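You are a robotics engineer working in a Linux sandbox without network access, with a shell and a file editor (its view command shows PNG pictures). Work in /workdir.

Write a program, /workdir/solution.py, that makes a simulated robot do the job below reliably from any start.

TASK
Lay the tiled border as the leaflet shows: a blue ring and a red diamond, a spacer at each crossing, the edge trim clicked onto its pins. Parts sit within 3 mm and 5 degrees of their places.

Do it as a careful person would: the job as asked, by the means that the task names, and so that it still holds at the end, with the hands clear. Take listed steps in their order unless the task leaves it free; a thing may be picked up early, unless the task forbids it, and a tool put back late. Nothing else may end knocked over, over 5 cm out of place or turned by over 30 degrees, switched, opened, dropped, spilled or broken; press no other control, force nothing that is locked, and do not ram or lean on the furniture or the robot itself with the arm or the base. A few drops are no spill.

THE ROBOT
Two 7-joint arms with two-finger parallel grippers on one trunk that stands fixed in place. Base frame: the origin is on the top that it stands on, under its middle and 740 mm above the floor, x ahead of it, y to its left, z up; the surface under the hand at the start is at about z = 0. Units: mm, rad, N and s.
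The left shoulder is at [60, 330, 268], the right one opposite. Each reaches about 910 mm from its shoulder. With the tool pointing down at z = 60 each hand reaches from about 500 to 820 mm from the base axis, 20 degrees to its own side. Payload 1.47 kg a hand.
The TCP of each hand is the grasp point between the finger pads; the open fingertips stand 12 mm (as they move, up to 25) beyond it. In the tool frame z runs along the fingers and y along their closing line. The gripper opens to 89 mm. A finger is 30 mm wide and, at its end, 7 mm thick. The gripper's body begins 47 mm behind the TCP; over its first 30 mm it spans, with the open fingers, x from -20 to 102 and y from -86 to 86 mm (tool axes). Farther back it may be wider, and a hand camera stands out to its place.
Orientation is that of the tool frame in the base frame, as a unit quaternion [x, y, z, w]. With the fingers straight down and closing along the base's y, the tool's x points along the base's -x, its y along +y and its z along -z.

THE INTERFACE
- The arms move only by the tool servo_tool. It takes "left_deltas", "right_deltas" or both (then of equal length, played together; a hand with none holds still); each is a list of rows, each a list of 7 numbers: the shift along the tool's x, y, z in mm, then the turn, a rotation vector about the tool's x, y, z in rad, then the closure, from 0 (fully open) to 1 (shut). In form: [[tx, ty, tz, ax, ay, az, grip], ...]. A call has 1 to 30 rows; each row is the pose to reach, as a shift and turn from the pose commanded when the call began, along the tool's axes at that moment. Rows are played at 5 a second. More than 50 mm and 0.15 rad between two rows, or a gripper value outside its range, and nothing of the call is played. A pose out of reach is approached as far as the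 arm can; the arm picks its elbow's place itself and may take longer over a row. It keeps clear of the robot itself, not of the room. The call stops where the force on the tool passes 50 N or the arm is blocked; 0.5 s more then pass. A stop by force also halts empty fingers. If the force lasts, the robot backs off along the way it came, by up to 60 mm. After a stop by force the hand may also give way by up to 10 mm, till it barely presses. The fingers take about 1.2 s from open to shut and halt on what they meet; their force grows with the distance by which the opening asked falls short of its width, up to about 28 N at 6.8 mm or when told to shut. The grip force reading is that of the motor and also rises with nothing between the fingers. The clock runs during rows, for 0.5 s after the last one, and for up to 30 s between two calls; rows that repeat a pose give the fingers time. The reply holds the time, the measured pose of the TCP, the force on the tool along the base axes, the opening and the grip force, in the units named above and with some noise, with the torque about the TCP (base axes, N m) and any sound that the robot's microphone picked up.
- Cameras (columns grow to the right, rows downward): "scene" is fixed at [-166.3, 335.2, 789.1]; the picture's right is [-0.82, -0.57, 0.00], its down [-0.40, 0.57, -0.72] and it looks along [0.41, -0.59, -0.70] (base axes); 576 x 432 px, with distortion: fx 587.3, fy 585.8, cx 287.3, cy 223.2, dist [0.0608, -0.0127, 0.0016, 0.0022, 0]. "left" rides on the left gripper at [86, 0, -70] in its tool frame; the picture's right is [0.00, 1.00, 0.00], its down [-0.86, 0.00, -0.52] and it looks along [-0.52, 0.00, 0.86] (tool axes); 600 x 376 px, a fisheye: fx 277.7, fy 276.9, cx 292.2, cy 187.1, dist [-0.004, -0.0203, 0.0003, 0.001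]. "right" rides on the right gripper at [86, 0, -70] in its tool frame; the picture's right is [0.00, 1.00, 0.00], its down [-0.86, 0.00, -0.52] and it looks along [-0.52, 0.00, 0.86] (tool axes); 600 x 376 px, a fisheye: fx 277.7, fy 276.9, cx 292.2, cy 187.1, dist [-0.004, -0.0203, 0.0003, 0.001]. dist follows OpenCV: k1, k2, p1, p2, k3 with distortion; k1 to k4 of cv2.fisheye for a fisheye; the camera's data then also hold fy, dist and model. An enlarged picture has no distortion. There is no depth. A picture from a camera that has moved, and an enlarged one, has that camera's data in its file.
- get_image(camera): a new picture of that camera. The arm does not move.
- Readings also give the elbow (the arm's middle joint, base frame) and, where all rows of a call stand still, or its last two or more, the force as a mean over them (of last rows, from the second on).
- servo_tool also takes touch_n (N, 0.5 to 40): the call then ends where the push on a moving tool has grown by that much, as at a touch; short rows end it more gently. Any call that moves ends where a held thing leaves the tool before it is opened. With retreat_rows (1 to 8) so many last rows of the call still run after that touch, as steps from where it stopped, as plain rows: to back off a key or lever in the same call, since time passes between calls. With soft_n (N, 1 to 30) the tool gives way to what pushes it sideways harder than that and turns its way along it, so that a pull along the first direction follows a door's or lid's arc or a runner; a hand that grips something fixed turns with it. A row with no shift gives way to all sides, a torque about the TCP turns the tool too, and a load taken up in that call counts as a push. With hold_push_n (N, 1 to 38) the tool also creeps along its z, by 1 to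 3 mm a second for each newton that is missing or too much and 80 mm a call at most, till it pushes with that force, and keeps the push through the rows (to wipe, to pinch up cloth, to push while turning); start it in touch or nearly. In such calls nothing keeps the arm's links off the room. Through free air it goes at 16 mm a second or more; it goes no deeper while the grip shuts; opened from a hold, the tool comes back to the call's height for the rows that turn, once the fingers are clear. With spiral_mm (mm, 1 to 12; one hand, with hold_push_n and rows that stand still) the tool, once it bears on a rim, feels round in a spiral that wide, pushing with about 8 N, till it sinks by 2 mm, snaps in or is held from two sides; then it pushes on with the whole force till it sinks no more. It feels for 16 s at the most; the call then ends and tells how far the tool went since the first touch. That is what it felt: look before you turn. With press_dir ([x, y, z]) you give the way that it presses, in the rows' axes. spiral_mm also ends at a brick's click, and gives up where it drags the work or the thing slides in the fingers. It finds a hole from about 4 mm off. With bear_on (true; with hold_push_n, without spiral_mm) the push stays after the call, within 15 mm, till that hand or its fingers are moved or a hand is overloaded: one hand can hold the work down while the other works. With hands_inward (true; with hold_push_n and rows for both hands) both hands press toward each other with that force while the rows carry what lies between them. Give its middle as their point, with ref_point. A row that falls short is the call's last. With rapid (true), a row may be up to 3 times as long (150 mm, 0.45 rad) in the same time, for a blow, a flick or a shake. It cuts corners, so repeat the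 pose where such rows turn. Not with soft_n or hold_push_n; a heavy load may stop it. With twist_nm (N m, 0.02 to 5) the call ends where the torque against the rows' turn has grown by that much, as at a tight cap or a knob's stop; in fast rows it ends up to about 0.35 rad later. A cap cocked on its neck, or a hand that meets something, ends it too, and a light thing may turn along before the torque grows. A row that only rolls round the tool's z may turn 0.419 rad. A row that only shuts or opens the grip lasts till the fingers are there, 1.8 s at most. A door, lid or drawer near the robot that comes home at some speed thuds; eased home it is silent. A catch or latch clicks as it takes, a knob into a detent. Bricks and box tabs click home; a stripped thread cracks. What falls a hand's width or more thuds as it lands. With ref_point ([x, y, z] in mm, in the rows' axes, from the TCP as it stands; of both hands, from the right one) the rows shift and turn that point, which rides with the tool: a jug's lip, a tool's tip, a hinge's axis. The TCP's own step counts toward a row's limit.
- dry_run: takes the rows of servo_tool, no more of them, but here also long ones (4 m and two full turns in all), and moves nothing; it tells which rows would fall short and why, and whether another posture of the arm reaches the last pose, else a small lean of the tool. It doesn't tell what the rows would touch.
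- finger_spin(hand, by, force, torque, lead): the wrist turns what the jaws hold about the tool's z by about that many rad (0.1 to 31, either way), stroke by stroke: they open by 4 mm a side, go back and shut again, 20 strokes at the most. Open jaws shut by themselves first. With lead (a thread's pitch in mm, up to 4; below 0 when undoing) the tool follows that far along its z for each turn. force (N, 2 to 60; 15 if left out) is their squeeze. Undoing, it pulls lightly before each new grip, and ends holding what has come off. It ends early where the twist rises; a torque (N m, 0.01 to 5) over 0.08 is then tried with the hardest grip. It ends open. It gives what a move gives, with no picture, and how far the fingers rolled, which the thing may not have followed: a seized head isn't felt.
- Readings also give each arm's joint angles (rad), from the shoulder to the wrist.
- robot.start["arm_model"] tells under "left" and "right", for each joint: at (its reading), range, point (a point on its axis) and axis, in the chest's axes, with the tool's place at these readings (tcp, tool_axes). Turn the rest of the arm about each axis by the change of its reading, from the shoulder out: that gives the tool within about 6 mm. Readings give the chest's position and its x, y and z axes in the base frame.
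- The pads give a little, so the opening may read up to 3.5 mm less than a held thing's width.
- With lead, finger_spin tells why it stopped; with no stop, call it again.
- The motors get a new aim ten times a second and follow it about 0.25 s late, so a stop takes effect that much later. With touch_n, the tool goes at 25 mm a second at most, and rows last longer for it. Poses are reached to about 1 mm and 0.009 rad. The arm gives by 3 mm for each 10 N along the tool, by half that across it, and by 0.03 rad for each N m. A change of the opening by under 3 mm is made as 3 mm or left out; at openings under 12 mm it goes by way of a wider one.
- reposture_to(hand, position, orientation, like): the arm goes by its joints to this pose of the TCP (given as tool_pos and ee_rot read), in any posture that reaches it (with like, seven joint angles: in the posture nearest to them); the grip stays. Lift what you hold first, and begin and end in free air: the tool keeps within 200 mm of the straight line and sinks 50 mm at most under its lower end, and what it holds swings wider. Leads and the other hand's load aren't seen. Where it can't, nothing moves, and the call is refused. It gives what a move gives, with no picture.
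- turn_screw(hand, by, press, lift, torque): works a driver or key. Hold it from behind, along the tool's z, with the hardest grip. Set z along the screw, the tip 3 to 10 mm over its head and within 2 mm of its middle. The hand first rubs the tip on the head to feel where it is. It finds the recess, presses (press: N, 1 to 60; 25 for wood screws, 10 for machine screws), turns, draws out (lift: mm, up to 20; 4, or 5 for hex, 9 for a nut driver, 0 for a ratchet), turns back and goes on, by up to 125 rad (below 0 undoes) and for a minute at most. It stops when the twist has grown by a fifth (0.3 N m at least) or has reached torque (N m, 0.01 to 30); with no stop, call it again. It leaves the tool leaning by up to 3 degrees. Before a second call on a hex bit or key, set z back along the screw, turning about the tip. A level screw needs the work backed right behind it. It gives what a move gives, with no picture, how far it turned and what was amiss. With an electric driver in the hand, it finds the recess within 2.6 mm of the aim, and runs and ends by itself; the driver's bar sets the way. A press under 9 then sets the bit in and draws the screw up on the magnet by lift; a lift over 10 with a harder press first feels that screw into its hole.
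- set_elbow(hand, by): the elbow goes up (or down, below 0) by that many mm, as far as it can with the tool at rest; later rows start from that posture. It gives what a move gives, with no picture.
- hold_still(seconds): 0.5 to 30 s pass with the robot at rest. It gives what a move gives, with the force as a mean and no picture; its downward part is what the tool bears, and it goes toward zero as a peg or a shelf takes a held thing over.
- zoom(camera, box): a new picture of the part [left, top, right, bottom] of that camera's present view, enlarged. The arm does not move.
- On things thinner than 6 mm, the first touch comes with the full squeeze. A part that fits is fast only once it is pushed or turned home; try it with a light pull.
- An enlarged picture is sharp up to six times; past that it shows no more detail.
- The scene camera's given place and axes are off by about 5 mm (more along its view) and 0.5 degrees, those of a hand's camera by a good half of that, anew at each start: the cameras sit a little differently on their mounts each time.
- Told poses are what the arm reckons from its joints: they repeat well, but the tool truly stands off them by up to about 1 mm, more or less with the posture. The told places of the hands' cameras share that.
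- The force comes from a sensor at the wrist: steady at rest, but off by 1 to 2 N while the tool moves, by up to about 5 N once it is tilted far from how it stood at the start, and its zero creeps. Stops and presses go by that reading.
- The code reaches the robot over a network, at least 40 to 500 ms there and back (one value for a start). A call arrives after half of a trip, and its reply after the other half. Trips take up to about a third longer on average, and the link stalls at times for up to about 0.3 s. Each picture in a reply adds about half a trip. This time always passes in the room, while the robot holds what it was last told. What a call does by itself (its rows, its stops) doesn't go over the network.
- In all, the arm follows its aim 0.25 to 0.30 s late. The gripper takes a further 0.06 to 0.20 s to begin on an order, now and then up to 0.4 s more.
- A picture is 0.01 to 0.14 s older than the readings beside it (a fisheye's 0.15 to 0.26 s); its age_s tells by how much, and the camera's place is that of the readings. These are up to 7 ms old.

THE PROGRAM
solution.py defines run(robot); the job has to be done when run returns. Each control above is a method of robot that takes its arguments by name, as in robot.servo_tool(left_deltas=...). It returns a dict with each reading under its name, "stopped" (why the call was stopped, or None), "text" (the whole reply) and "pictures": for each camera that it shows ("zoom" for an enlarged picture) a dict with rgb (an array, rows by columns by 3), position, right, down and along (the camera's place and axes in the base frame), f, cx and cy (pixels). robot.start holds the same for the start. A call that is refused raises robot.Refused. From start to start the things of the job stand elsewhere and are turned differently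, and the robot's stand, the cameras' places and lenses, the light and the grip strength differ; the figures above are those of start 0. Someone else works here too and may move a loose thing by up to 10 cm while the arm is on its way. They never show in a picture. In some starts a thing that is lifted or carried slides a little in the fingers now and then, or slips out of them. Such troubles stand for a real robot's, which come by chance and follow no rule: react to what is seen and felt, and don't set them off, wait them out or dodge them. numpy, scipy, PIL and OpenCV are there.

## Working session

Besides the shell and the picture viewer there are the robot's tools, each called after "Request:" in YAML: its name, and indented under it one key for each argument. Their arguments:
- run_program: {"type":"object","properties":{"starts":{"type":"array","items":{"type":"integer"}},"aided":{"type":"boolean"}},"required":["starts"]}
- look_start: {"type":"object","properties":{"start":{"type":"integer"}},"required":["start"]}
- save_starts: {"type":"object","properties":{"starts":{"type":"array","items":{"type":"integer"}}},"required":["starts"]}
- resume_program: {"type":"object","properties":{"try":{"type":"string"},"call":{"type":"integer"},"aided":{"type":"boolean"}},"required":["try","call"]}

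Start 0 reads:
time_s: 0.0
left_tool_pos: [388.3, -52.3, 315.0]
left_ee_rot: [0.0, 1.0, 0.0, 0.0]
left_ft_force: [0.0, 0.0, 0.0]
left_wrist_torque: [0.0, 0.0, 0.0]
left_opening: 88.9
left_grip_force: 0.1
left_joint angles: [0.778, 0.084, 0.087, 1.693, -0.009, 1.365, -2.274]
left_elbow: [111.1, 273.1, 556.0]
right_tool_pos: [397.9, -498.1, 242.7]
right_ee_rot: [0.001, 1.0, 0.0, 0.0]
right_ft_force: [0.0, 0.0, 0.0]
right_wrist_torque: [0.0, 0.0, 0.0]
right_opening: 88.9
right_grip_force: 0.1
right_joint angles: [-1.203, -0.414, 0.656, 2.316, 0.269, 1.173, 2.447]
right_elbow: [60.9, -243.9, 553.0]
chest position: [0.0, -0.1, 268.0]
chest axes: [[1.0, 0.0, 0.0], [0.0, 1.0, 0.0], [0.0, 0.0, 1.0]]
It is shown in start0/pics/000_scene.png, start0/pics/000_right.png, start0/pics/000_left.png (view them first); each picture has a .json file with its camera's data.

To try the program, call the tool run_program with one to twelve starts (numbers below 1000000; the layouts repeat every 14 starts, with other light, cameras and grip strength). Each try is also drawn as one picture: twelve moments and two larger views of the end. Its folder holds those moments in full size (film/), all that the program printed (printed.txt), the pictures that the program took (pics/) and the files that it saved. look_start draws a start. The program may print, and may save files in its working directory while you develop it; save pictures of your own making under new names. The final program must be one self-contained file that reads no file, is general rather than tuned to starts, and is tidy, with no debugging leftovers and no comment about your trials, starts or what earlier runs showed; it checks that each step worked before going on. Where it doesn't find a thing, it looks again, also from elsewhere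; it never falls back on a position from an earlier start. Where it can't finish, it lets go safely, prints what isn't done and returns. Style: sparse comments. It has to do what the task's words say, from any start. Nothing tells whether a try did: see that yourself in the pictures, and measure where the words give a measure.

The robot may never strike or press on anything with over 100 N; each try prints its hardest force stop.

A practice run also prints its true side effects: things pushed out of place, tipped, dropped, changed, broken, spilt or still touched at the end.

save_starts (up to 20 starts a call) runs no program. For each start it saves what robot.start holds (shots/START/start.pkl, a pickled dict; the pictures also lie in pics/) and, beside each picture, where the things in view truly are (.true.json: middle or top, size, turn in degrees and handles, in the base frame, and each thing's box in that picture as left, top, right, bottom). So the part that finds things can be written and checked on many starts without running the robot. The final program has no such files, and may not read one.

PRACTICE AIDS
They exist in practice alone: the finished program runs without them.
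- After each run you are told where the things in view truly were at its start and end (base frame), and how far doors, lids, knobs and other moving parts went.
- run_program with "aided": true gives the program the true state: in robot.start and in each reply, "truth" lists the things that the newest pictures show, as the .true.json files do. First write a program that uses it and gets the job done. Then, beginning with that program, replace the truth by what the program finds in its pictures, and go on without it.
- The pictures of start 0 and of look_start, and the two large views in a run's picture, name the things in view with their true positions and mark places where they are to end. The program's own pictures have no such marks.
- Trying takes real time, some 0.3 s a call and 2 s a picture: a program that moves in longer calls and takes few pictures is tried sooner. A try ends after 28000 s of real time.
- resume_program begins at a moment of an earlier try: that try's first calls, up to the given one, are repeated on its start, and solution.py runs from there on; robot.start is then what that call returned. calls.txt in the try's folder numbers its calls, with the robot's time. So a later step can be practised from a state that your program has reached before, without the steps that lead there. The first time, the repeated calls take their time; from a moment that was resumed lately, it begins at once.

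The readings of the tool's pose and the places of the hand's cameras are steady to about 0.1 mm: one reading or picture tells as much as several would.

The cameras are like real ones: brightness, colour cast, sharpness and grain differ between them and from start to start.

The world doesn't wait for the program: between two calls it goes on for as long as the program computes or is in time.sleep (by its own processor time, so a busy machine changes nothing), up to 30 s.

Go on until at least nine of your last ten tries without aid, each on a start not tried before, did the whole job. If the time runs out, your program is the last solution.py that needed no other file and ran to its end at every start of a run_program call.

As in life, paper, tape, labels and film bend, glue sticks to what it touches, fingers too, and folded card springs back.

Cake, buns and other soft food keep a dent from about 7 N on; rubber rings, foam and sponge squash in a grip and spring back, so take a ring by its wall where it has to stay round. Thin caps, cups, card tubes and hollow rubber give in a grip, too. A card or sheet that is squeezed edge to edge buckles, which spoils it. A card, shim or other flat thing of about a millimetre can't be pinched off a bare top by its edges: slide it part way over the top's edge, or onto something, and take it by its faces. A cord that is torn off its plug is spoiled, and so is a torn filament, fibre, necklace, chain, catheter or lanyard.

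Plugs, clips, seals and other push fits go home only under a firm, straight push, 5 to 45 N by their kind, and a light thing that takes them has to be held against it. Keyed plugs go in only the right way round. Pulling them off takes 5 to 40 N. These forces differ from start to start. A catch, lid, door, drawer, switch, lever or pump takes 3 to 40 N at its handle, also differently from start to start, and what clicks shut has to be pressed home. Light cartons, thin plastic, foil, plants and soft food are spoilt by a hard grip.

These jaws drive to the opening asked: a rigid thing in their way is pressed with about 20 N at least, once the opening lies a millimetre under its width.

```bash
cd /workdir; ls -laR . | head -50; cat start0/pics/*.json; nproc; free -g; python3 -V
```

```text
.:
total 16
drwxr-xr-x  4 agent agent 4096 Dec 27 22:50 .
drwxr-xr-x 22 root  root  4096 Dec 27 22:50 ..
drwxr-xr-x  2 agent agent 4096 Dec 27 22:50 pics
drwxr-xr-x  3 agent agent 4096 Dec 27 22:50 start0

./pics:
total 8
drwxr-xr-x 2 agent agent 4096 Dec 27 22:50 .
drwxr-xr-x 4 agent agent 4096 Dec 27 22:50 ..

./start0:
total 12
drwxr-xr-x 3 agent agent 4096 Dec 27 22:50 .
drwxr-xr-x 4 agent agent 4096 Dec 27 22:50 ..
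drwxr-xr-x 2 agent agent 4096 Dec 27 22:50 pics

./start0/pics:
total 1108
drwxr-xr-x 2 agent agent   4096 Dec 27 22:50 .
drwxr-xr-x 3 agent agent   4096 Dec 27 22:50 ..
-rw-r--r-- 1 agent agent    268 Jan  1  1970 000_left.json
-rw-r--r-- 1 agent agent 343414 Jan  1  1970 000_left.png
-rw-r--r-- 1 agent agent    270 Jan  1  1970 000_right.json
-rw-r--r-- 1 agent agent 348979 Jan  1  1970 000_right.png
-rw-r--r-- 1 agent agent    275 Jan  1  1970 000_scene.json
-rw-r--r-- 1 agent agent 414645 Jan  1  1970 000_scene.png
{"position": [301.6, -52.5, 383.8], "right": [-0.0011, 1.0, -0.0006], "down": [0.8552, 0.0013, 0.5184], "along": [0.5184, 0.0001, -0.8552], "f": 277.7, "cx": 292.2, "cy": 187.1, "fy": 276.9, "dist": [-0.004, -0.0203, 0.0003, 0.001], "model": "fisheye", "age_s": 0.225}{"position": [311.7, -498.8, 312.2], "right": [-0.0001, 1.0, -0.0006], "down": [0.8552, 0.0004, 0.5183], "along": [0.5183, -0.0005, -0.8552], "f": 277.7, "cx": 292.2, "cy": 187.1, "fy": 276.9, "dist": [-0.004, -0.0203, 0.0003, 0.001], "model": "fisheye", "age_s": 0.203}{"position": [-166.3, 335.2, 789.1], "right": [-0.8222, -0.5692, 0.0], "down": [-0.3972, 0.5738, -0.7162], "along": [0.4077, -0.5889, -0.6979], "f": 587.3, "cx": 287.3, "cy": 223.2, "fy": 585.8, "dist": [0.0608, -0.0127, 0.0016, 0.0022, 0], "model": "radial", "age_s": 0.026}2
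               total        used        free      shared  buff/cache   available
Mem:               3           0           3           0           0           3
Swap:              0           0           0
Python 3.13.15
```

View /workdir/start0/pics/000_scene.png

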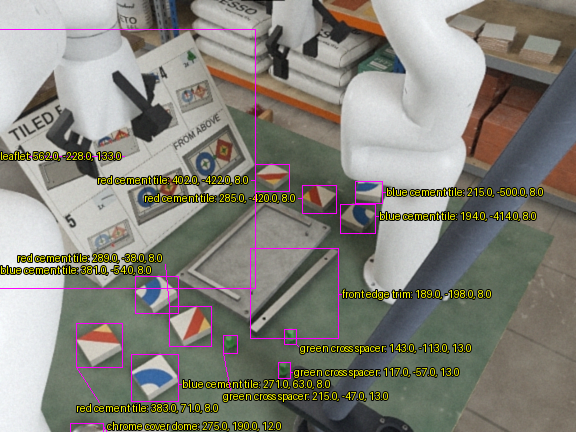

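View /workdir/start0/pics/000_right.png

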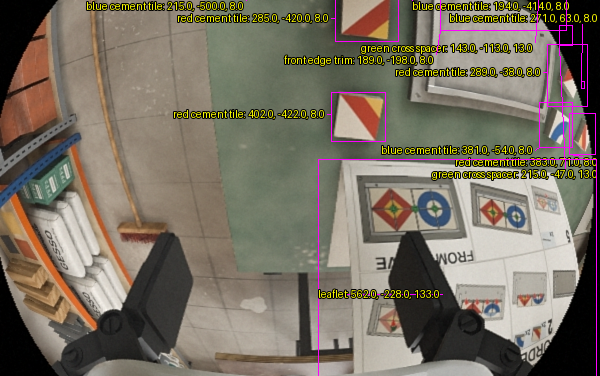

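View /workdir/start0/pics/000_left.png

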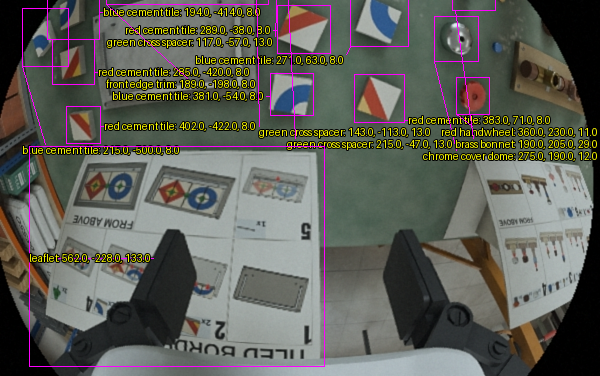

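Request:
save_starts:
  starts: [0,1,2,3,4,5,6,7,8,9,10,11,12,13]

```text
shots/0: start.pkl, pics/000_scene.true.json, pics/000_right.true.json, pics/000_left.true.json
shots/1: start.pkl, pics/000_scene.true.json, pics/000_right.true.json, pics/000_left.true.json
shots/2: start.pkl, pics/000_scene.true.json, pics/000_right.true.json, pics/000_left.true.json
shots/3: start.pkl, pics/000_scene.true.json, pics/000_right.true.json, pics/000_left.true.json
shots/4: start.pkl, pics/000_scene.true.json, pics/000_right.true.json, pics/000_left.true.json
shots/5: start.pkl, pics/000_scene.true.json, pics/000_right.true.json, pics/000_left.true.json
shots/6: start.pkl, pics/000_scene.true.json, pics/000_right.true.json, pics/000_left.true.json
shots/7: start.pkl, pics/000_scene.true.json, pics/000_right.true.json, pics/000_left.true.json
shots/8: start.pkl, pics/000_scene.true.json, pics/000_right.true.json, pics/000_left.true.json
shots/9: start.pkl, pics/000_scene.true.json, pics/000_right.true.json, pics/000_left.true.json
shots/10: start.pkl, pics/000_scene.true.json, pics/000_right.true.json, pics/000_left.true.json
shots/11: start.pkl, pics/000_scene.true.json, pics/000_right.true.json, pics/000_left.true.json
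shots/12: start.pkl, pics/000_scene.true.json, pics/000_right.true.json, pics/000_left.true.json
shots/13: start.pkl, pics/000_scene.true.json, pics/000_right.true.json, pics/000_left.true.json
```

Request:
look_start:
  start: 1

```text
time_s: 0.0
left_tool_pos: [388.0, -51.6, 305.8]
left_ee_rot: [0.0, 1.0, 0.0, 0.0]
left_ft_force: [0.0, 0.0, 0.0]
left_wrist_torque: [0.0, 0.0, 0.0]
left_opening: 88.8
left_grip_force: 0.0
left_joint angles: [0.789, 0.082, 0.075, 1.721, -0.007, 1.339, -2.278]
left_elbow: [111.0, 272.9, 556.0]
right_tool_pos: [373.6, -520.5, 314.6]
right_ee_rot: [0.0, 1.0, 0.0, 0.0]
right_ft_force: [0.0, 0.0, 0.0]
right_wrist_torque: [0.0, 0.0, 0.0]
right_opening: 88.8
right_grip_force: 0.1
right_joint angles: [-1.016, -0.417, 0.382, 2.166, 0.155, 1.367, 2.447]
right_elbow: [38.0, -257.0, 556.1]
chest position: [-0.0, 0.0, 268.2]
chest axes: [[1.0, 0.0, 0.0], [0.0, 1.0, 0.0], [0.0, 0.0, 1.0]]
pictures: runs/002_start1/pics/000_scene.png, runs/002_start1/pics/000_right.png, runs/002_start1/pics/000_left.png
```

```bash
cd /workdir; ls -R shots/0; cat shots/0/pics/000_scene.true.json; echo; cat shots/0/pics/000_left.true.json; python3 -c "
import pickle
d=pickle.load(open('shots/0/start.pkl','rb'))
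for k,v in d.items():
    if k=='pictures':
        for c,p in v.items(): print(c,{a:(b if a!='rgb' else b.shape) for a,b in p.items()})
    else: print(k,':',v)
"
```

```text
shots/0:
pics
start.pkl

shots/0/pics:
000_left.json
000_left.png
000_left.true.json
000_right.json
000_right.png
000_right.true.json
000_scene.json
000_scene.png
000_scene.true.json
{"time_s": 0.0, "things": [{"name": "blue cement tile", "centre": [381.0, -54.0, 8.0], "size": [50.0, 50.0, 16.0], "yaw": -10.0, "tilt": 0, "foot_top_z": [0.0, 16.0], "box": [135, 276, 178, 313]}, {"name": "blue cement tile", "centre": [215.0, -500.0, 8.0], "size": [50.0, 50.0, 16.0], "yaw": -68.0, "tilt": 0, "foot_top_z": [0.0, 16.0], "box": [355, 181, 382, 203]}, {"name": "blue cement tile", "centre": [271.0, 63.0, 8.0], "size": [50.0, 50.0, 16.0], "yaw": 74.0, "tilt": 0, "foot_top_z": [0.0, 16.0], "box": [131, 354, 178, 401]}, {"name": "blue cement tile", "centre": [194.0, -414.0, 8.0], "size": [50.0, 50.0, 16.0], "yaw": -179.0, "tilt": 0, "foot_top_z": [0.0, 16.0], "box": [340, 204, 375, 233]}, {"name": "red cement tile", "centre": [402.0, -422.0, 8.0], "size": [50.0, 50.0, 16.0], "yaw": 85.0, "tilt": 0, "foot_top_z": [0.0, 16.0], "box": [255, 164, 289, 191]}, {"name": "red cement tile", "centre": [289.0, -38.0, 8.0], "size": [50.0, 50.0, 16.0], "yaw": 157.0, "tilt": 0, "foot_top_z": [0.0, 16.0], "box": [169, 306, 211, 346]}, {"name": "red cement tile", "centre": [285.0, -420.0, 8.0], "size": [50.0, 50.0, 16.0], "yaw": -2.0, "tilt": 0, "foot_top_z": [0.0, 16.0], "box": [302, 185, 336, 213]}, {"name": "red cement tile", "centre": [383.0, 71.0, 8.0], "size": [50.0, 50.0, 16.0], "yaw": -107.0, "tilt": 0, "foot_top_z": [0.0, 16.0], "box": [76, 323, 122, 367]}, {"name": "green cross spacer", "centre": [143.0, -113.0, 13.0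], "size": [22.0, 22.0, 25.0], "yaw": -90.0, "tilt": 0, "foot_top_z": [0.0, 25.0], "box": [284, 329, 296, 344]}, {"name": "green cross spacer", "centre": [117.0, -57.0, 13.0], "size": [22.0, 22.0, 25.0], "yaw": -96.0, "tilt": 0, "foot_top_z": [0.0, 25.0], "box": [278, 362, 290, 378]}, {"name": "green cross spacer", "centre": [215.0, -47.0, 13.0], "size": [22.0, 22.0, 25.0], "yaw": -63.0, "tilt": 0, "foot_top_z": [0.0, 25.0], "box": [223, 335, 237, 353]}, {"name": "front edge trim", "centre": [189.0, -198.0, 8.0], "size": [226.0, 14.0, 16.0], "yaw": -94.0, "tilt": 0, "foot_top_z": [0.0, 16.0], "box": [250, 248, 338, 338]}, {"name": "leaflet", "centre": [562.0, -228.0, 133.0], "size": [420.0, 193.0, 265.0], "yaw": -92.0, "tilt": 0, "foot_top_z": [0.0, 265.0], "box": [-2, 29, 255, 288]}, {"name": "chrome cover dome", "centre": [275.0, 190.0, 12.0], "size": [52.0, 52.0, 23.0], "yaw": -90.0, "tilt": 0, "foot_top_z": [0.0, 23.0], "box": [70, 423, 103, 435]}, {"name": "red handwheel", "centre": [360.0, 230.0, 11.0], "size": [47.0, 47.0, 22.0], "yaw": -90.0, "tilt": 0, "foot_top_z": [0.0, 22.0]}, {"name": "brass bonnet", "centre": [190.0, 205.0, 29.0], "size": [31.0, 27.0, 57.0], "yaw": -90.0, "tilt": 0, "foot_top_z": [0.0, 57.0]}]}
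{"time_s": 0.0, "things": [{"name": "blue cement tile", "centre": [381.0, -54.0, 8.0], "size": [50.0, 50.0, 16.0], "yaw": -10.0, "tilt": 0, "foot_top_z": [0.0, 16.0], "box": [270, 73, 313, 115]}, {"name": "blue cement tile", "centre": [215.0, -500.0, 8.0], "size": [50.0, 50.0, 16.0], "yaw": -68.0, "tilt": 0, "foot_top_z": [0.0, 16.0], "box": [22, 8, 68, 66]}, {"name": "blue cement tile", "centre": [271.0, 63.0, 8.0], "size": [50.0, 50.0, 16.0], "yaw": 74.0, "tilt": 0, "foot_top_z": [0.0, 16.0], "box": [350, -5, 408, 46]}, {"name": "blue cement tile", "centre": [194.0, -414.0, 8.0], "size": [50.0, 50.0, 16.0], "yaw": -179.0, "tilt": 0, "foot_top_z": [0.0, 16.0], "box": [47, -15, 99, 39]}, {"name": "red cement tile", "centre": [402.0, -422.0, 8.0], "size": [50.0, 50.0, 16.0], "yaw": 85.0, "tilt": 0, "foot_top_z": [0.0, 16.0], "box": [66, 106, 100, 143]}, {"name": "red cement tile", "centre": [289.0, -38.0, 8.0], "size": [50.0, 50.0, 16.0], "yaw": 157.0, "tilt": 0, "foot_top_z": [0.0, 16.0], "box": [277, 5, 330, 53]}, {"name": "red cement tile", "centre": [285.0, -420.0, 8.0], "size": [50.0, 50.0, 16.0], "yaw": -2.0, "tilt": 0, "foot_top_z": [0.0, 16.0], "box": [52, 39, 94, 84]}, {"name": "red cement tile", "centre": [383.0, 71.0, 8.0], "size": [50.0, 50.0, 16.0], "yaw": -107.0, "tilt": 0, "foot_top_z": [0.0, 16.0], "box": [354, 74, 404, 122]}, {"name": "green cross spacer", "centre": [143.0, -113.0, 13.0], "size": [22.0, 22.0, 25.0], "yaw": -90.0, "tilt": 0, "foot_top_z": [0.0, 25.0], "box": [235, -73, 255, -56]}, {"name": "green cross spacer", "centre": [117.0, -57.0, 13.0], "size": [22.0, 22.0, 25.0], "yaw": -96.0, "tilt": 0, "foot_top_z": [0.0, 25.0], "box": [279, -89, 297, -74]}, {"name": "green cross spacer", "centre": [215.0, -47.0, 13.0], "size": [22.0, 22.0, 25.0],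 "yaw": -63.0, "tilt": 0, "foot_top_z": [0.0, 25.0], "box": [287, -29, 303, -15]}, {"name": "front edge trim", "centre": [189.0, -198.0, 8.0], "size": [226.0, 14.0, 16.0], "yaw": -94.0, "tilt": 0, "foot_top_z": [0.0, 16.0], "box": [106, -50, 268, 4]}, {"name": "leaflet", "centre": [562.0, -228.0, 133.0], "size": [420.0, 193.0, 265.0], "yaw": -92.0, "tilt": 0, "foot_top_z": [0.0, 265.0], "box": [29, 146, 324, 366]}, {"name": "chrome cover dome", "centre": [275.0, 190.0, 12.0], "size": [52.0, 52.0, 23.0], "yaw": -90.0, "tilt": 0, "foot_top_z": [0.0, 23.0], "box": [434, 16, 478, 61]}, {"name": "red handwheel", "centre": [360.0, 230.0, 11.0], "size": [47.0, 47.0, 22.0], "yaw": -90.0, "tilt": 0, "foot_top_z": [0.0, 22.0], "box": [456, 77, 489, 114]}, {"name": "brass bonnet", "centre": [190.0, 205.0, 29.0], "size": [31.0, 27.0, 57.0], "yaw": -90.0, "tilt": 0, "foot_top_z": [0.0, 57.0], "box": [452, -27, 495, 10]}]}stopped : None
text : time_s: 0.0
left_tool_pos: [388.3, -52.3, 315.0]
left_ee_rot: [0.0, 1.0, 0.0, 0.0]
left_ft_force: [0.0, 0.0, 0.0]
left_wrist_torque: [0.0, 0.0, 0.0]
left_opening: 88.9
left_grip_force: 0.1
left_joint angles: [0.778, 0.084, 0.087, 1.693, -0.009, 1.365, -2.274]
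left_elbow: [111.1, 273.1, 556.0]
right_tool_pos: [397.9, -498.1, 242.7]
right_ee_rot: [0.001, 1.0, 0.0, 0.0]
right_ft_force: [0.0, 0.0, 0.0]
right_wrist_torque: [0.0, 0.0, 0.0]
right_opening: 88.9
right_grip_force: 0.1
right_joint angles: [-1.203, -0.414, 0.656, 2.316, 0.269, 1.173, 2.447]
right_elbow: [60.9, -243.9, 553.0]
chest position: [0.0, -0.1, 268.0]
chest axes: [[1.0, 0.0, 0.0], [0.0, 1.0, 0.0], [0.0, 0.0, 1.0]]
time_s : 0.0
left_tool_pos : [388.3, -52.3, 315.0]
left_ee_rot : [0.0, 1.0, 0.0, 0.0]
left_ft_force : [0.0, 0.0, 0.0]
left_wrist_torque : [0.0, 0.0, 0.0]
left_opening : 88.9
left_grip_force : 0.1
left_joint angles : [0.778, 0.084, 0.087, 1.693, -0.009, 1.365, -2.274]
left_elbow : [111.1, 273.1, 556.0]
right_tool_pos : [397.9, -498.1, 242.7]
right_ee_rot : [0.001, 1.0, 0.0, 0.0]
right_ft_force : [0.0, 0.0, 0.0]
right_wrist_torque : [0.0, 0.0, 0.0]
right_opening : 88.9
right_grip_force : 0.1
right_joint angles : [-1.203, -0.414, 0.656, 2.316, 0.269, 1.173, 2.447]
right_elbow : [60.9, -243.9, 553.0]
chest position : [0.0, -0.1, 268.0]
chest axes : [[1.0, 0.0, 0.0], [0.0, 1.0, 0.0], [0.0, 0.0, 1.0]]
scene {'position': array([-166.3,  335.2,  789.1]), 'right': array([-0.8222, -0.5692,  0.    ]), 'down': array([-0.3972,  0.5738, -0.7162]), 'along': array([ 0.4077, -0.5889, -0.6979]), 'f': 587.3, 'cx': 287.3, 'cy': 223.2, 'fy': 585.8, 'dist': array([ 0.0608, -0.0127,  0.0016,  0.0022,  0.    ]), 'model': 'radial', 'age_s': 0.026, 'rgb': (432, 576, 3)}
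right {'position': array([ 311.7, -498.8,  312.2]), 'right': array([-1.e-04,  1.e+00, -6.e-04]), 'down': array([8.552e-01, 4.000e-04, 5.183e-01]), 'along': array([ 5.183e-01, -5.000e-04, -8.552e-01]), 'f': 277.7, 'cx': 292.2, 'cy': 187.1, 'fy': 276.9, 'dist': array([-0.004 , -0.0203,  0.0003,  0.001 ]), 'model': 'fisheye', 'age_s': 0.203, 'rgb': (376, 600, 3)}
left {'position': array([301.6, -52.5, 383.8]), 'right': array([-1.1e-03,  1.0e+00, -6.0e-04]), 'down': array([0.8552, 0.0013, 0.5184]), 'along': array([ 5.184e-01,  1.000e-04, -8.552e-01]), 'f': 277.7, 'cx': 292.2, 'cy': 187.1, 'fy': 276.9, 'dist': array([-0.004 , -0.0203,  0.0003,  0.001 ]), 'model': 'fisheye', 'age_s': 0.225, 'rgb': (376, 600, 3)}
arm_model : {'left': {'at': [0.77877, 0.08325, 0.08692, 1.69297, -0.00785, 1.36485, -2.27434], 'range': [[-3.05433, 3.05433], [-2.02458, 2.05949], [-3.05433, 3.05433], [-0.05236, 3.15905], [-3.05433, 3.05433], [-1.65806, 3.10669], [-3.05433, 3.05433]], 'point': [[60.0, 330.0, 0.0], [60.0, 330.0, 0.0], [77.4, 312.9, 292.0], [111.2, 273.0, 287.7], [338.9, 5.7, 293.8], [338.9, 5.7, 293.8], [388.2, -52.2, 196.8]], 'axis': [[0.0, 0.0, -1.0], [0.7024, 0.7117, 0.0], [-0.0592, 0.0585, -0.9965], [0.7614, 0.6483, -0.0072], [-0.6336, 0.7464, 0.2038], [0.7624, 0.6471, 0.0005], [-0.0008, 0.0002, 1.0]], 'slides': [False, False, False, False, False, False, False], 'tcp': [388.3, -52.3, 47.0], 'tool_axes': [[-1.0, -0.0002, -0.0008], [-0.0002, 1.0, -0.0002], [0.0008, -0.0002, -1.0]]}, 'right': {'at': [-1.20271, -0.41294, 0.65555, 2.31553, 0.26843, 1.17286, 2.44765], 'range': [[-3.05433, 3.05433], [-2.02458, 2.05949], [-3.05433, 3.05433], [-0.05236, 3.15905], [-3.05433, 3.05433], [-1.65806, 3.10669], [-3.05433, 3.05433]], 'point': [[60.0, -330.0, 0.0], [60.0, -330.0, 0.0], [17.7, -220.3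, 268.4], [61.3, -244.4, 285.1], [339.2, -449.3, 221.5], [339.2, -449.3, 221.5], [397.6, -498.0, 124.5]], 'axis': [[0.0, 0.0, 1.0], [0.933, 0.3599, 0.0], [-0.1444, 0.3744, 0.916], [0.5386, 0.8063, -0.2446], [0.7082, -0.5905, -0.387], [0.6404, 0.768, 0.0], [0.0004, -0.0003, -1.0]], 'slides': [False, False, False, False, False, False, False], 'tcp': [397.7, -498.1, -25.3], 'tool_axes': [[-1.0, 0.001, -0.0004], [0.001, 1.0, -0.0003], [0.0004, -0.0003, -1.0]]}}
```

View /workdir/runs/002_start1/pics/000_scene.png

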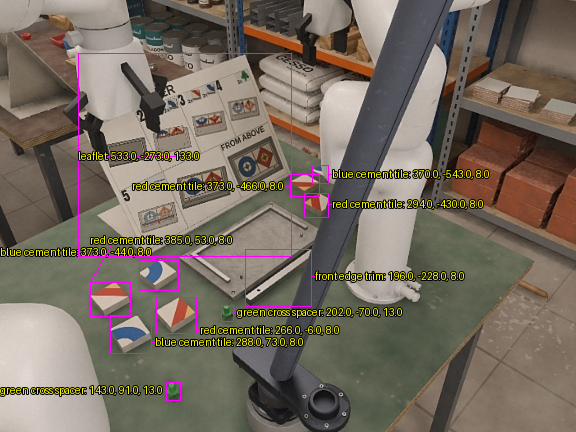

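```bash
cd /workdir; mkdir -p tmp; cat > tmp/mont.py <<'E'
import pickle, numpy as np, cv2, json
for cam,(w,h) in dict(scene=(576,432),left=(600,376),right=(600,376)).items():
    ims=[]
    for s in range(14):
        d=pickle.load(open(f'shots/{s}/start.pkl','rb'))
        im=d['pictures'][cam]['rgb'][:,:,::-1].copy()
        im=cv2.resize(im,(w,h))
        cv2.putText(im,str(s),(5,25),0,0.9,(0,255,255),2)
        ims.append(im)
    ims+= [ims[0]*0]*4
    for k in range(2):
        cv2.imwrite(f'tmp/m_{cam}{k}.png',np.vstack([np.hstack(ims[k*9+r*3:k*9+r*3+3]) for r in range(3 if k==0 else 2)]))
for s in range(14):
    d=pickle.load(open(f'shots/{s}/start.pkl','rb'))
    T={}
    for c in ('scene','left','right'):
        for t in json.load(open(f'shots/{s}/pics/000_{c}.true.json'))['things']:
            T[(t['name'],tuple(t['centre']))]=t
    print('---',s,d['left_tool_pos'],d['right_tool_pos'],d['pictures']['scene']['position'],d['chest position'], d['pictures']['scene']['rgb'].shape)
    print('; '.join(f"{t['name'].replace(' cement tile','').replace('green cross ','')} {int(t['centre'][0])},{int(t['centre'][1])},{int(t['centre'][2])} @{int(t['yaw'])}" for k,t in sorted(T.items())))
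E
python3 tmp/mont.py
```

```text
--- 0 [388.3, -52.3, 315.0] [397.9, -498.1, 242.7] [-166.3  335.2  789.1] [0.0, -0.1, 268.0] (432, 576, 3)
blue 194,-414,8 @-179; blue 215,-500,8 @-68; blue 271,63,8 @74; blue 381,-54,8 @-10; brass bonnet 190,205,29 @-90; chrome cover dome 275,190,12 @-90; front edge trim 189,-198,8 @-94; spacer 117,-57,13 @-96; spacer 143,-113,13 @-90; spacer 215,-47,13 @-63; leaflet 562,-228,133 @-92; red 285,-420,8 @-2; red 289,-38,8 @157; red 383,71,8 @-107; red 402,-422,8 @85; red handwheel 360,230,11 @-90
--- 1 [388.0, -51.6, 305.8] [373.6, -520.5, 314.6] [-314.1  312.6  715.5] [-0.0, 0.0, 268.2] (432, 576, 3)
blue 219,-443,8 @-177; blue 288,73,8 @82; blue 370,-543,8 @-89; blue 373,-44,8 @1; brass bonnet 190,205,29 @-90; chrome cover dome 275,190,12 @-90; front edge trim 196,-228,8 @-90; spacer 107,-22,13 @-75; spacer 143,91,13 @-64; spacer 202,-70,13 @-54; leaflet 533,-273,133 @-91; red 266,-6,8 @176; red 294,-430,8 @1; red 373,-466,8 @86; red 385,53,8 @-94; red handwheel 360,230,11 @-90
--- 2 [386.7, -60.7, 301.2] [354.7, -396.9, 319.5] [-225.2  247.2  837.9] [-0.0, -0.1, 268.1] (432, 576, 3)
blue 220,-417,8 @-151; blue 273,37,8 @99; blue 316,-514,8 @-85; blue 378,-57,8 @2; brass bonnet 190,205,29 @-90; chrome cover dome 275,190,12 @-90; front edge trim 166,-216,8 @-87; spacer 110,-80,13 @-85; spacer 180,-58,13 @-106; spacer 205,109,13 @-76; leaflet 551,-165,133 @-84; red 290,-48,8 @172; red 298,-432,8 @4; red 370,91,8 @-105; red 405,-435,8 @101; red handwheel 360,230,11 @-90
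--- 3 [462.0, -25.3, 247.0] [368.7, -424.6, 314.5] [-149.8  306.6  824.8] [0.0, -0.2, 268.0] (432, 576, 3)
blue 219,-467,8 @-179; blue 305,-509,8 @-86; blue 314,79,8 @104; blue 390,-40,8 @3; brass bonnet 190,205,29 @-90; chrome cover dome 275,190,12 @-90; front edge trim 169,-177,8 @-86; spacer 75,-66,13 @-75; spacer 159,33,13 @-106; spacer 227,-61,13 @-90; leaflet 531,-225,133 @-90; red 283,-1,8 @176; red 292,-410,8 @-7; red 379,-453,8 @73; red 447,53,8 @-59; red handwheel 360,230,11 @-90
--- 4 [501.3, -32.8, 252.4] [413.7, -489.1, 330.4] [-164.2  267.1  742.3] [-0.0, -0.1, 268.1] (432, 576, 3)
blue 238,-504,8 @-165; blue 368,-16,8 @89; blue 413,-586,8 @-76; blue 429,-94,8 @18; brass bonnet 240,155,29 @-90; chrome cover dome 325,140,12 @-90; front edge trim 178,-249,8 @-80; spacer 155,-6,13 @-50; spacer 184,-106,13 @-54; spacer 262,-119,13 @-68; leaflet 601,-320,133 @-95; red 333,-97,8 @-169; red 337,-498,8 @-27; red 443,-458,8 @90; red 579,-60,8 @-93; red handwheel 410,180,11 @-90
--- 5 [458.1, -65.4, 220.2] [346.0, -482.0, 342.9] [-167.   289.8  787.9] [-0.3, 0.1, 267.8] (432, 576, 3)
blue 176,-417,8 @164; blue 227,-496,8 @-103; blue 289,92,8 @70; blue 379,-25,8 @-8; brass bonnet 190,205,29 @-90; chrome cover dome 275,190,12 @-90; front edge trim 180,-258,8 @-95; spacer 109,23,13 @-92; spacer 137,-52,13 @-69; spacer 192,-96,13 @-101; leaflet 560,-195,133 @-93; red 278,-26,8 @164; red 282,-409,8 @-14; red 380,-421,8 @88; red 396,49,8 @-91; red handwheel 360,230,11 @-90
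--- 6 [388.7, -47.1, 331.3] [355.7, -446.5, 351.0] [-58.3 273.  866.4] [0.0, 0.1, 268.0] (432, 576, 3)
blue 100,-458,8 @-143; blue 307,-14,8 @78; blue 384,-143,8 @-5; blue 404,-630,8 @-63; brass bonnet 190,105,29 @-90; chrome cover dome 275,90,12 @-90; front edge trim 160,-284,8 @-98; spacer 153,-123,13 @-74; spacer 184,-79,13 @-66; spacer 219,-145,13 @-77; leaflet 552,-287,133 @-89; red 285,-100,8 @-149; red 303,-532,8 @-37; red 411,-524,8 @91; red 424,-20,8 @-61; red handwheel 360,130,11 @-90
--- 7 [383.7, -77.7, 299.6] [423.3, -508.2, 337.8] [   10.4 -1040.    627.7] [0.0, 0.1, 268.0] (432, 576, 3)
blue 170,-449,8 @-176; blue 333,17,8 @120; blue 362,-569,8 @-61; blue 450,-77,8 @10; brass bonnet 240,155,29 @-90; chrome cover dome 325,140,12 @-90; front edge trim 209,-248,8 @-85; spacer 192,-56,13 @-75; spacer 228,22,13 @-79; spacer 270,-102,13 @-68; leaflet 602,-254,133 @-92; red 264,-465,8 @-26; red 333,-100,8 @170; red 449,-503,8 @87; red 462,26,8 @-101; red handwheel 410,180,11 @-90
--- 8 [388.7, -48.0, 331.5] [372.6, -397.0, 347.3] [ -234.6 -1200.3   806.9] [-0.0, 0.1, 267.9] (432, 576, 3)
blue 275,-525,8 @173; blue 336,17,8 @87; blue 429,-91,8 @-1; blue 458,-573,8 @-101; brass bonnet 240,155,29 @-90; chrome cover dome 325,140,12 @-90; front edge trim 216,-349,8 @-73; spacer 235,-102,13 @-66; spacer 236,-147,13 @-72; spacer 334,-112,13 @-52; leaflet 606,-275,133 @-90; red 337,-54,8 @-174; red 386,-516,8 @5; red 457,-473,8 @90; red 496,-13,8 @-51; red handwheel 410,180,11 @-90
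--- 9 [462.4, -18.7, 297.0] [436.1, -459.0, 248.8] [-182.7  384.   696.2] [-0.1, 0.1, 267.8] (432, 576, 3)
blue 189,-448,8 @-146; blue 279,34,8 @80; blue 363,-514,8 @-117; blue 408,-39,8 @-5; brass bonnet 190,205,29 @-90; chrome cover dome 275,190,12 @-90; front edge trim 155,-281,8 @-89; spacer 153,54,13 @-42; spacer 175,-38,13 @-73; spacer 243,-36,13 @-95; leaflet 555,-197,133 @-91; red 275,-453,8 @7; red 297,-51,8 @179; red 373,101,8 @-86; red 396,-393,8 @108; red handwheel 360,230,11 @-90
--- 10 [458.7, -61.9, 245.2] [361.4, -528.8, 319.0] [-181.7  321.4  782.4] [0.1, 0.0, 268.0] (432, 576, 3)
blue 186,-441,8 @176; blue 201,-517,8 @-61; blue 293,92,8 @80; blue 375,-52,8 @2; brass bonnet 190,205,29 @-90; chrome cover dome 275,190,12 @-90; front edge trim 157,-267,8 @-89; spacer 105,-121,13 @-59; spacer 136,-17,13 @-113; spacer 223,14,13 @-59; leaflet 545,-223,133 @-92; red 299,-456,8 @7; red 307,-12,8 @-174; red 396,-471,8 @92; red 413,47,8 @-79; red handwheel 360,230,11 @-90
--- 11 [461.8, -28.7, 259.1] [334.1, -382.2, 348.2] [-234.6  329.8  771.5] [-0.0, -0.1, 268.0] (432, 576, 3)
blue 189,-425,8 @158; blue 276,85,8 @90; blue 324,-539,8 @-101; blue 396,-33,8 @-20; brass bonnet 190,205,29 @-90; chrome cover dome 275,190,12 @-90; front edge trim 170,-235,8 @-92; spacer 101,-38,13 @-49; spacer 151,-71,13 @-106; spacer 164,-1,13 @-72; leaflet 571,-302,133 @-90; red 269,-456,8 @-4; red 274,-11,8 @161; red 399,-465,8 @89; red 407,65,8 @-99; red handwheel 360,230,11 @-90
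--- 12 [462.2, -23.9, 313.2] [371.3, -516.5, 350.4] [  -40.9 -1144.4  1080.5] [0.2, 0.0, 268.1] (432, 576, 3)
blue 173,-526,8 @168; blue 191,-633,8 @-123; blue 272,-13,8 @101; blue 390,-140,8 @5; blue index button 270,175,7 @-90; chrome cover dome 275,90,12 @-90; front edge trim 156,-315,8 @-82; spacer 88,-229,13 @-86; spacer 211,-171,13 @-66; spacer 255,-76,13 @-85; leaflet 555,-344,133 @-85; red 294,-522,8 @-10; red 317,-93,8 @-166; red 397,-497,8 @102; red 410,-35,8 @-112; red handwheel 360,130,11 @-90
--- 13 [387.4, -55.7, 317.3] [400.9, -479.3, 321.4] [-191.   336.4  694.4] [-0.0, 0.1, 268.0] (432, 576, 3)
blue 195,-476,8 @-170; blue 262,-581,8 @-88; blue 327,23,8 @82; blue 423,-94,8 @-1; brass bonnet 240,155,29 @-90; chrome cover dome 325,140,12 @-90; front edge trim 179,-264,8 @-91; spacer 154,-11,13 @-41; spacer 206,-40,13 @-75; spacer 208,-119,13 @-70; leaflet 600,-250,133 @-96; red 344,-82,8 @-162; red 346,-509,8 @16; red 436,-477,8 @99; red 472,17,8 @-107; red handwheel 410,180,11 @-90
```

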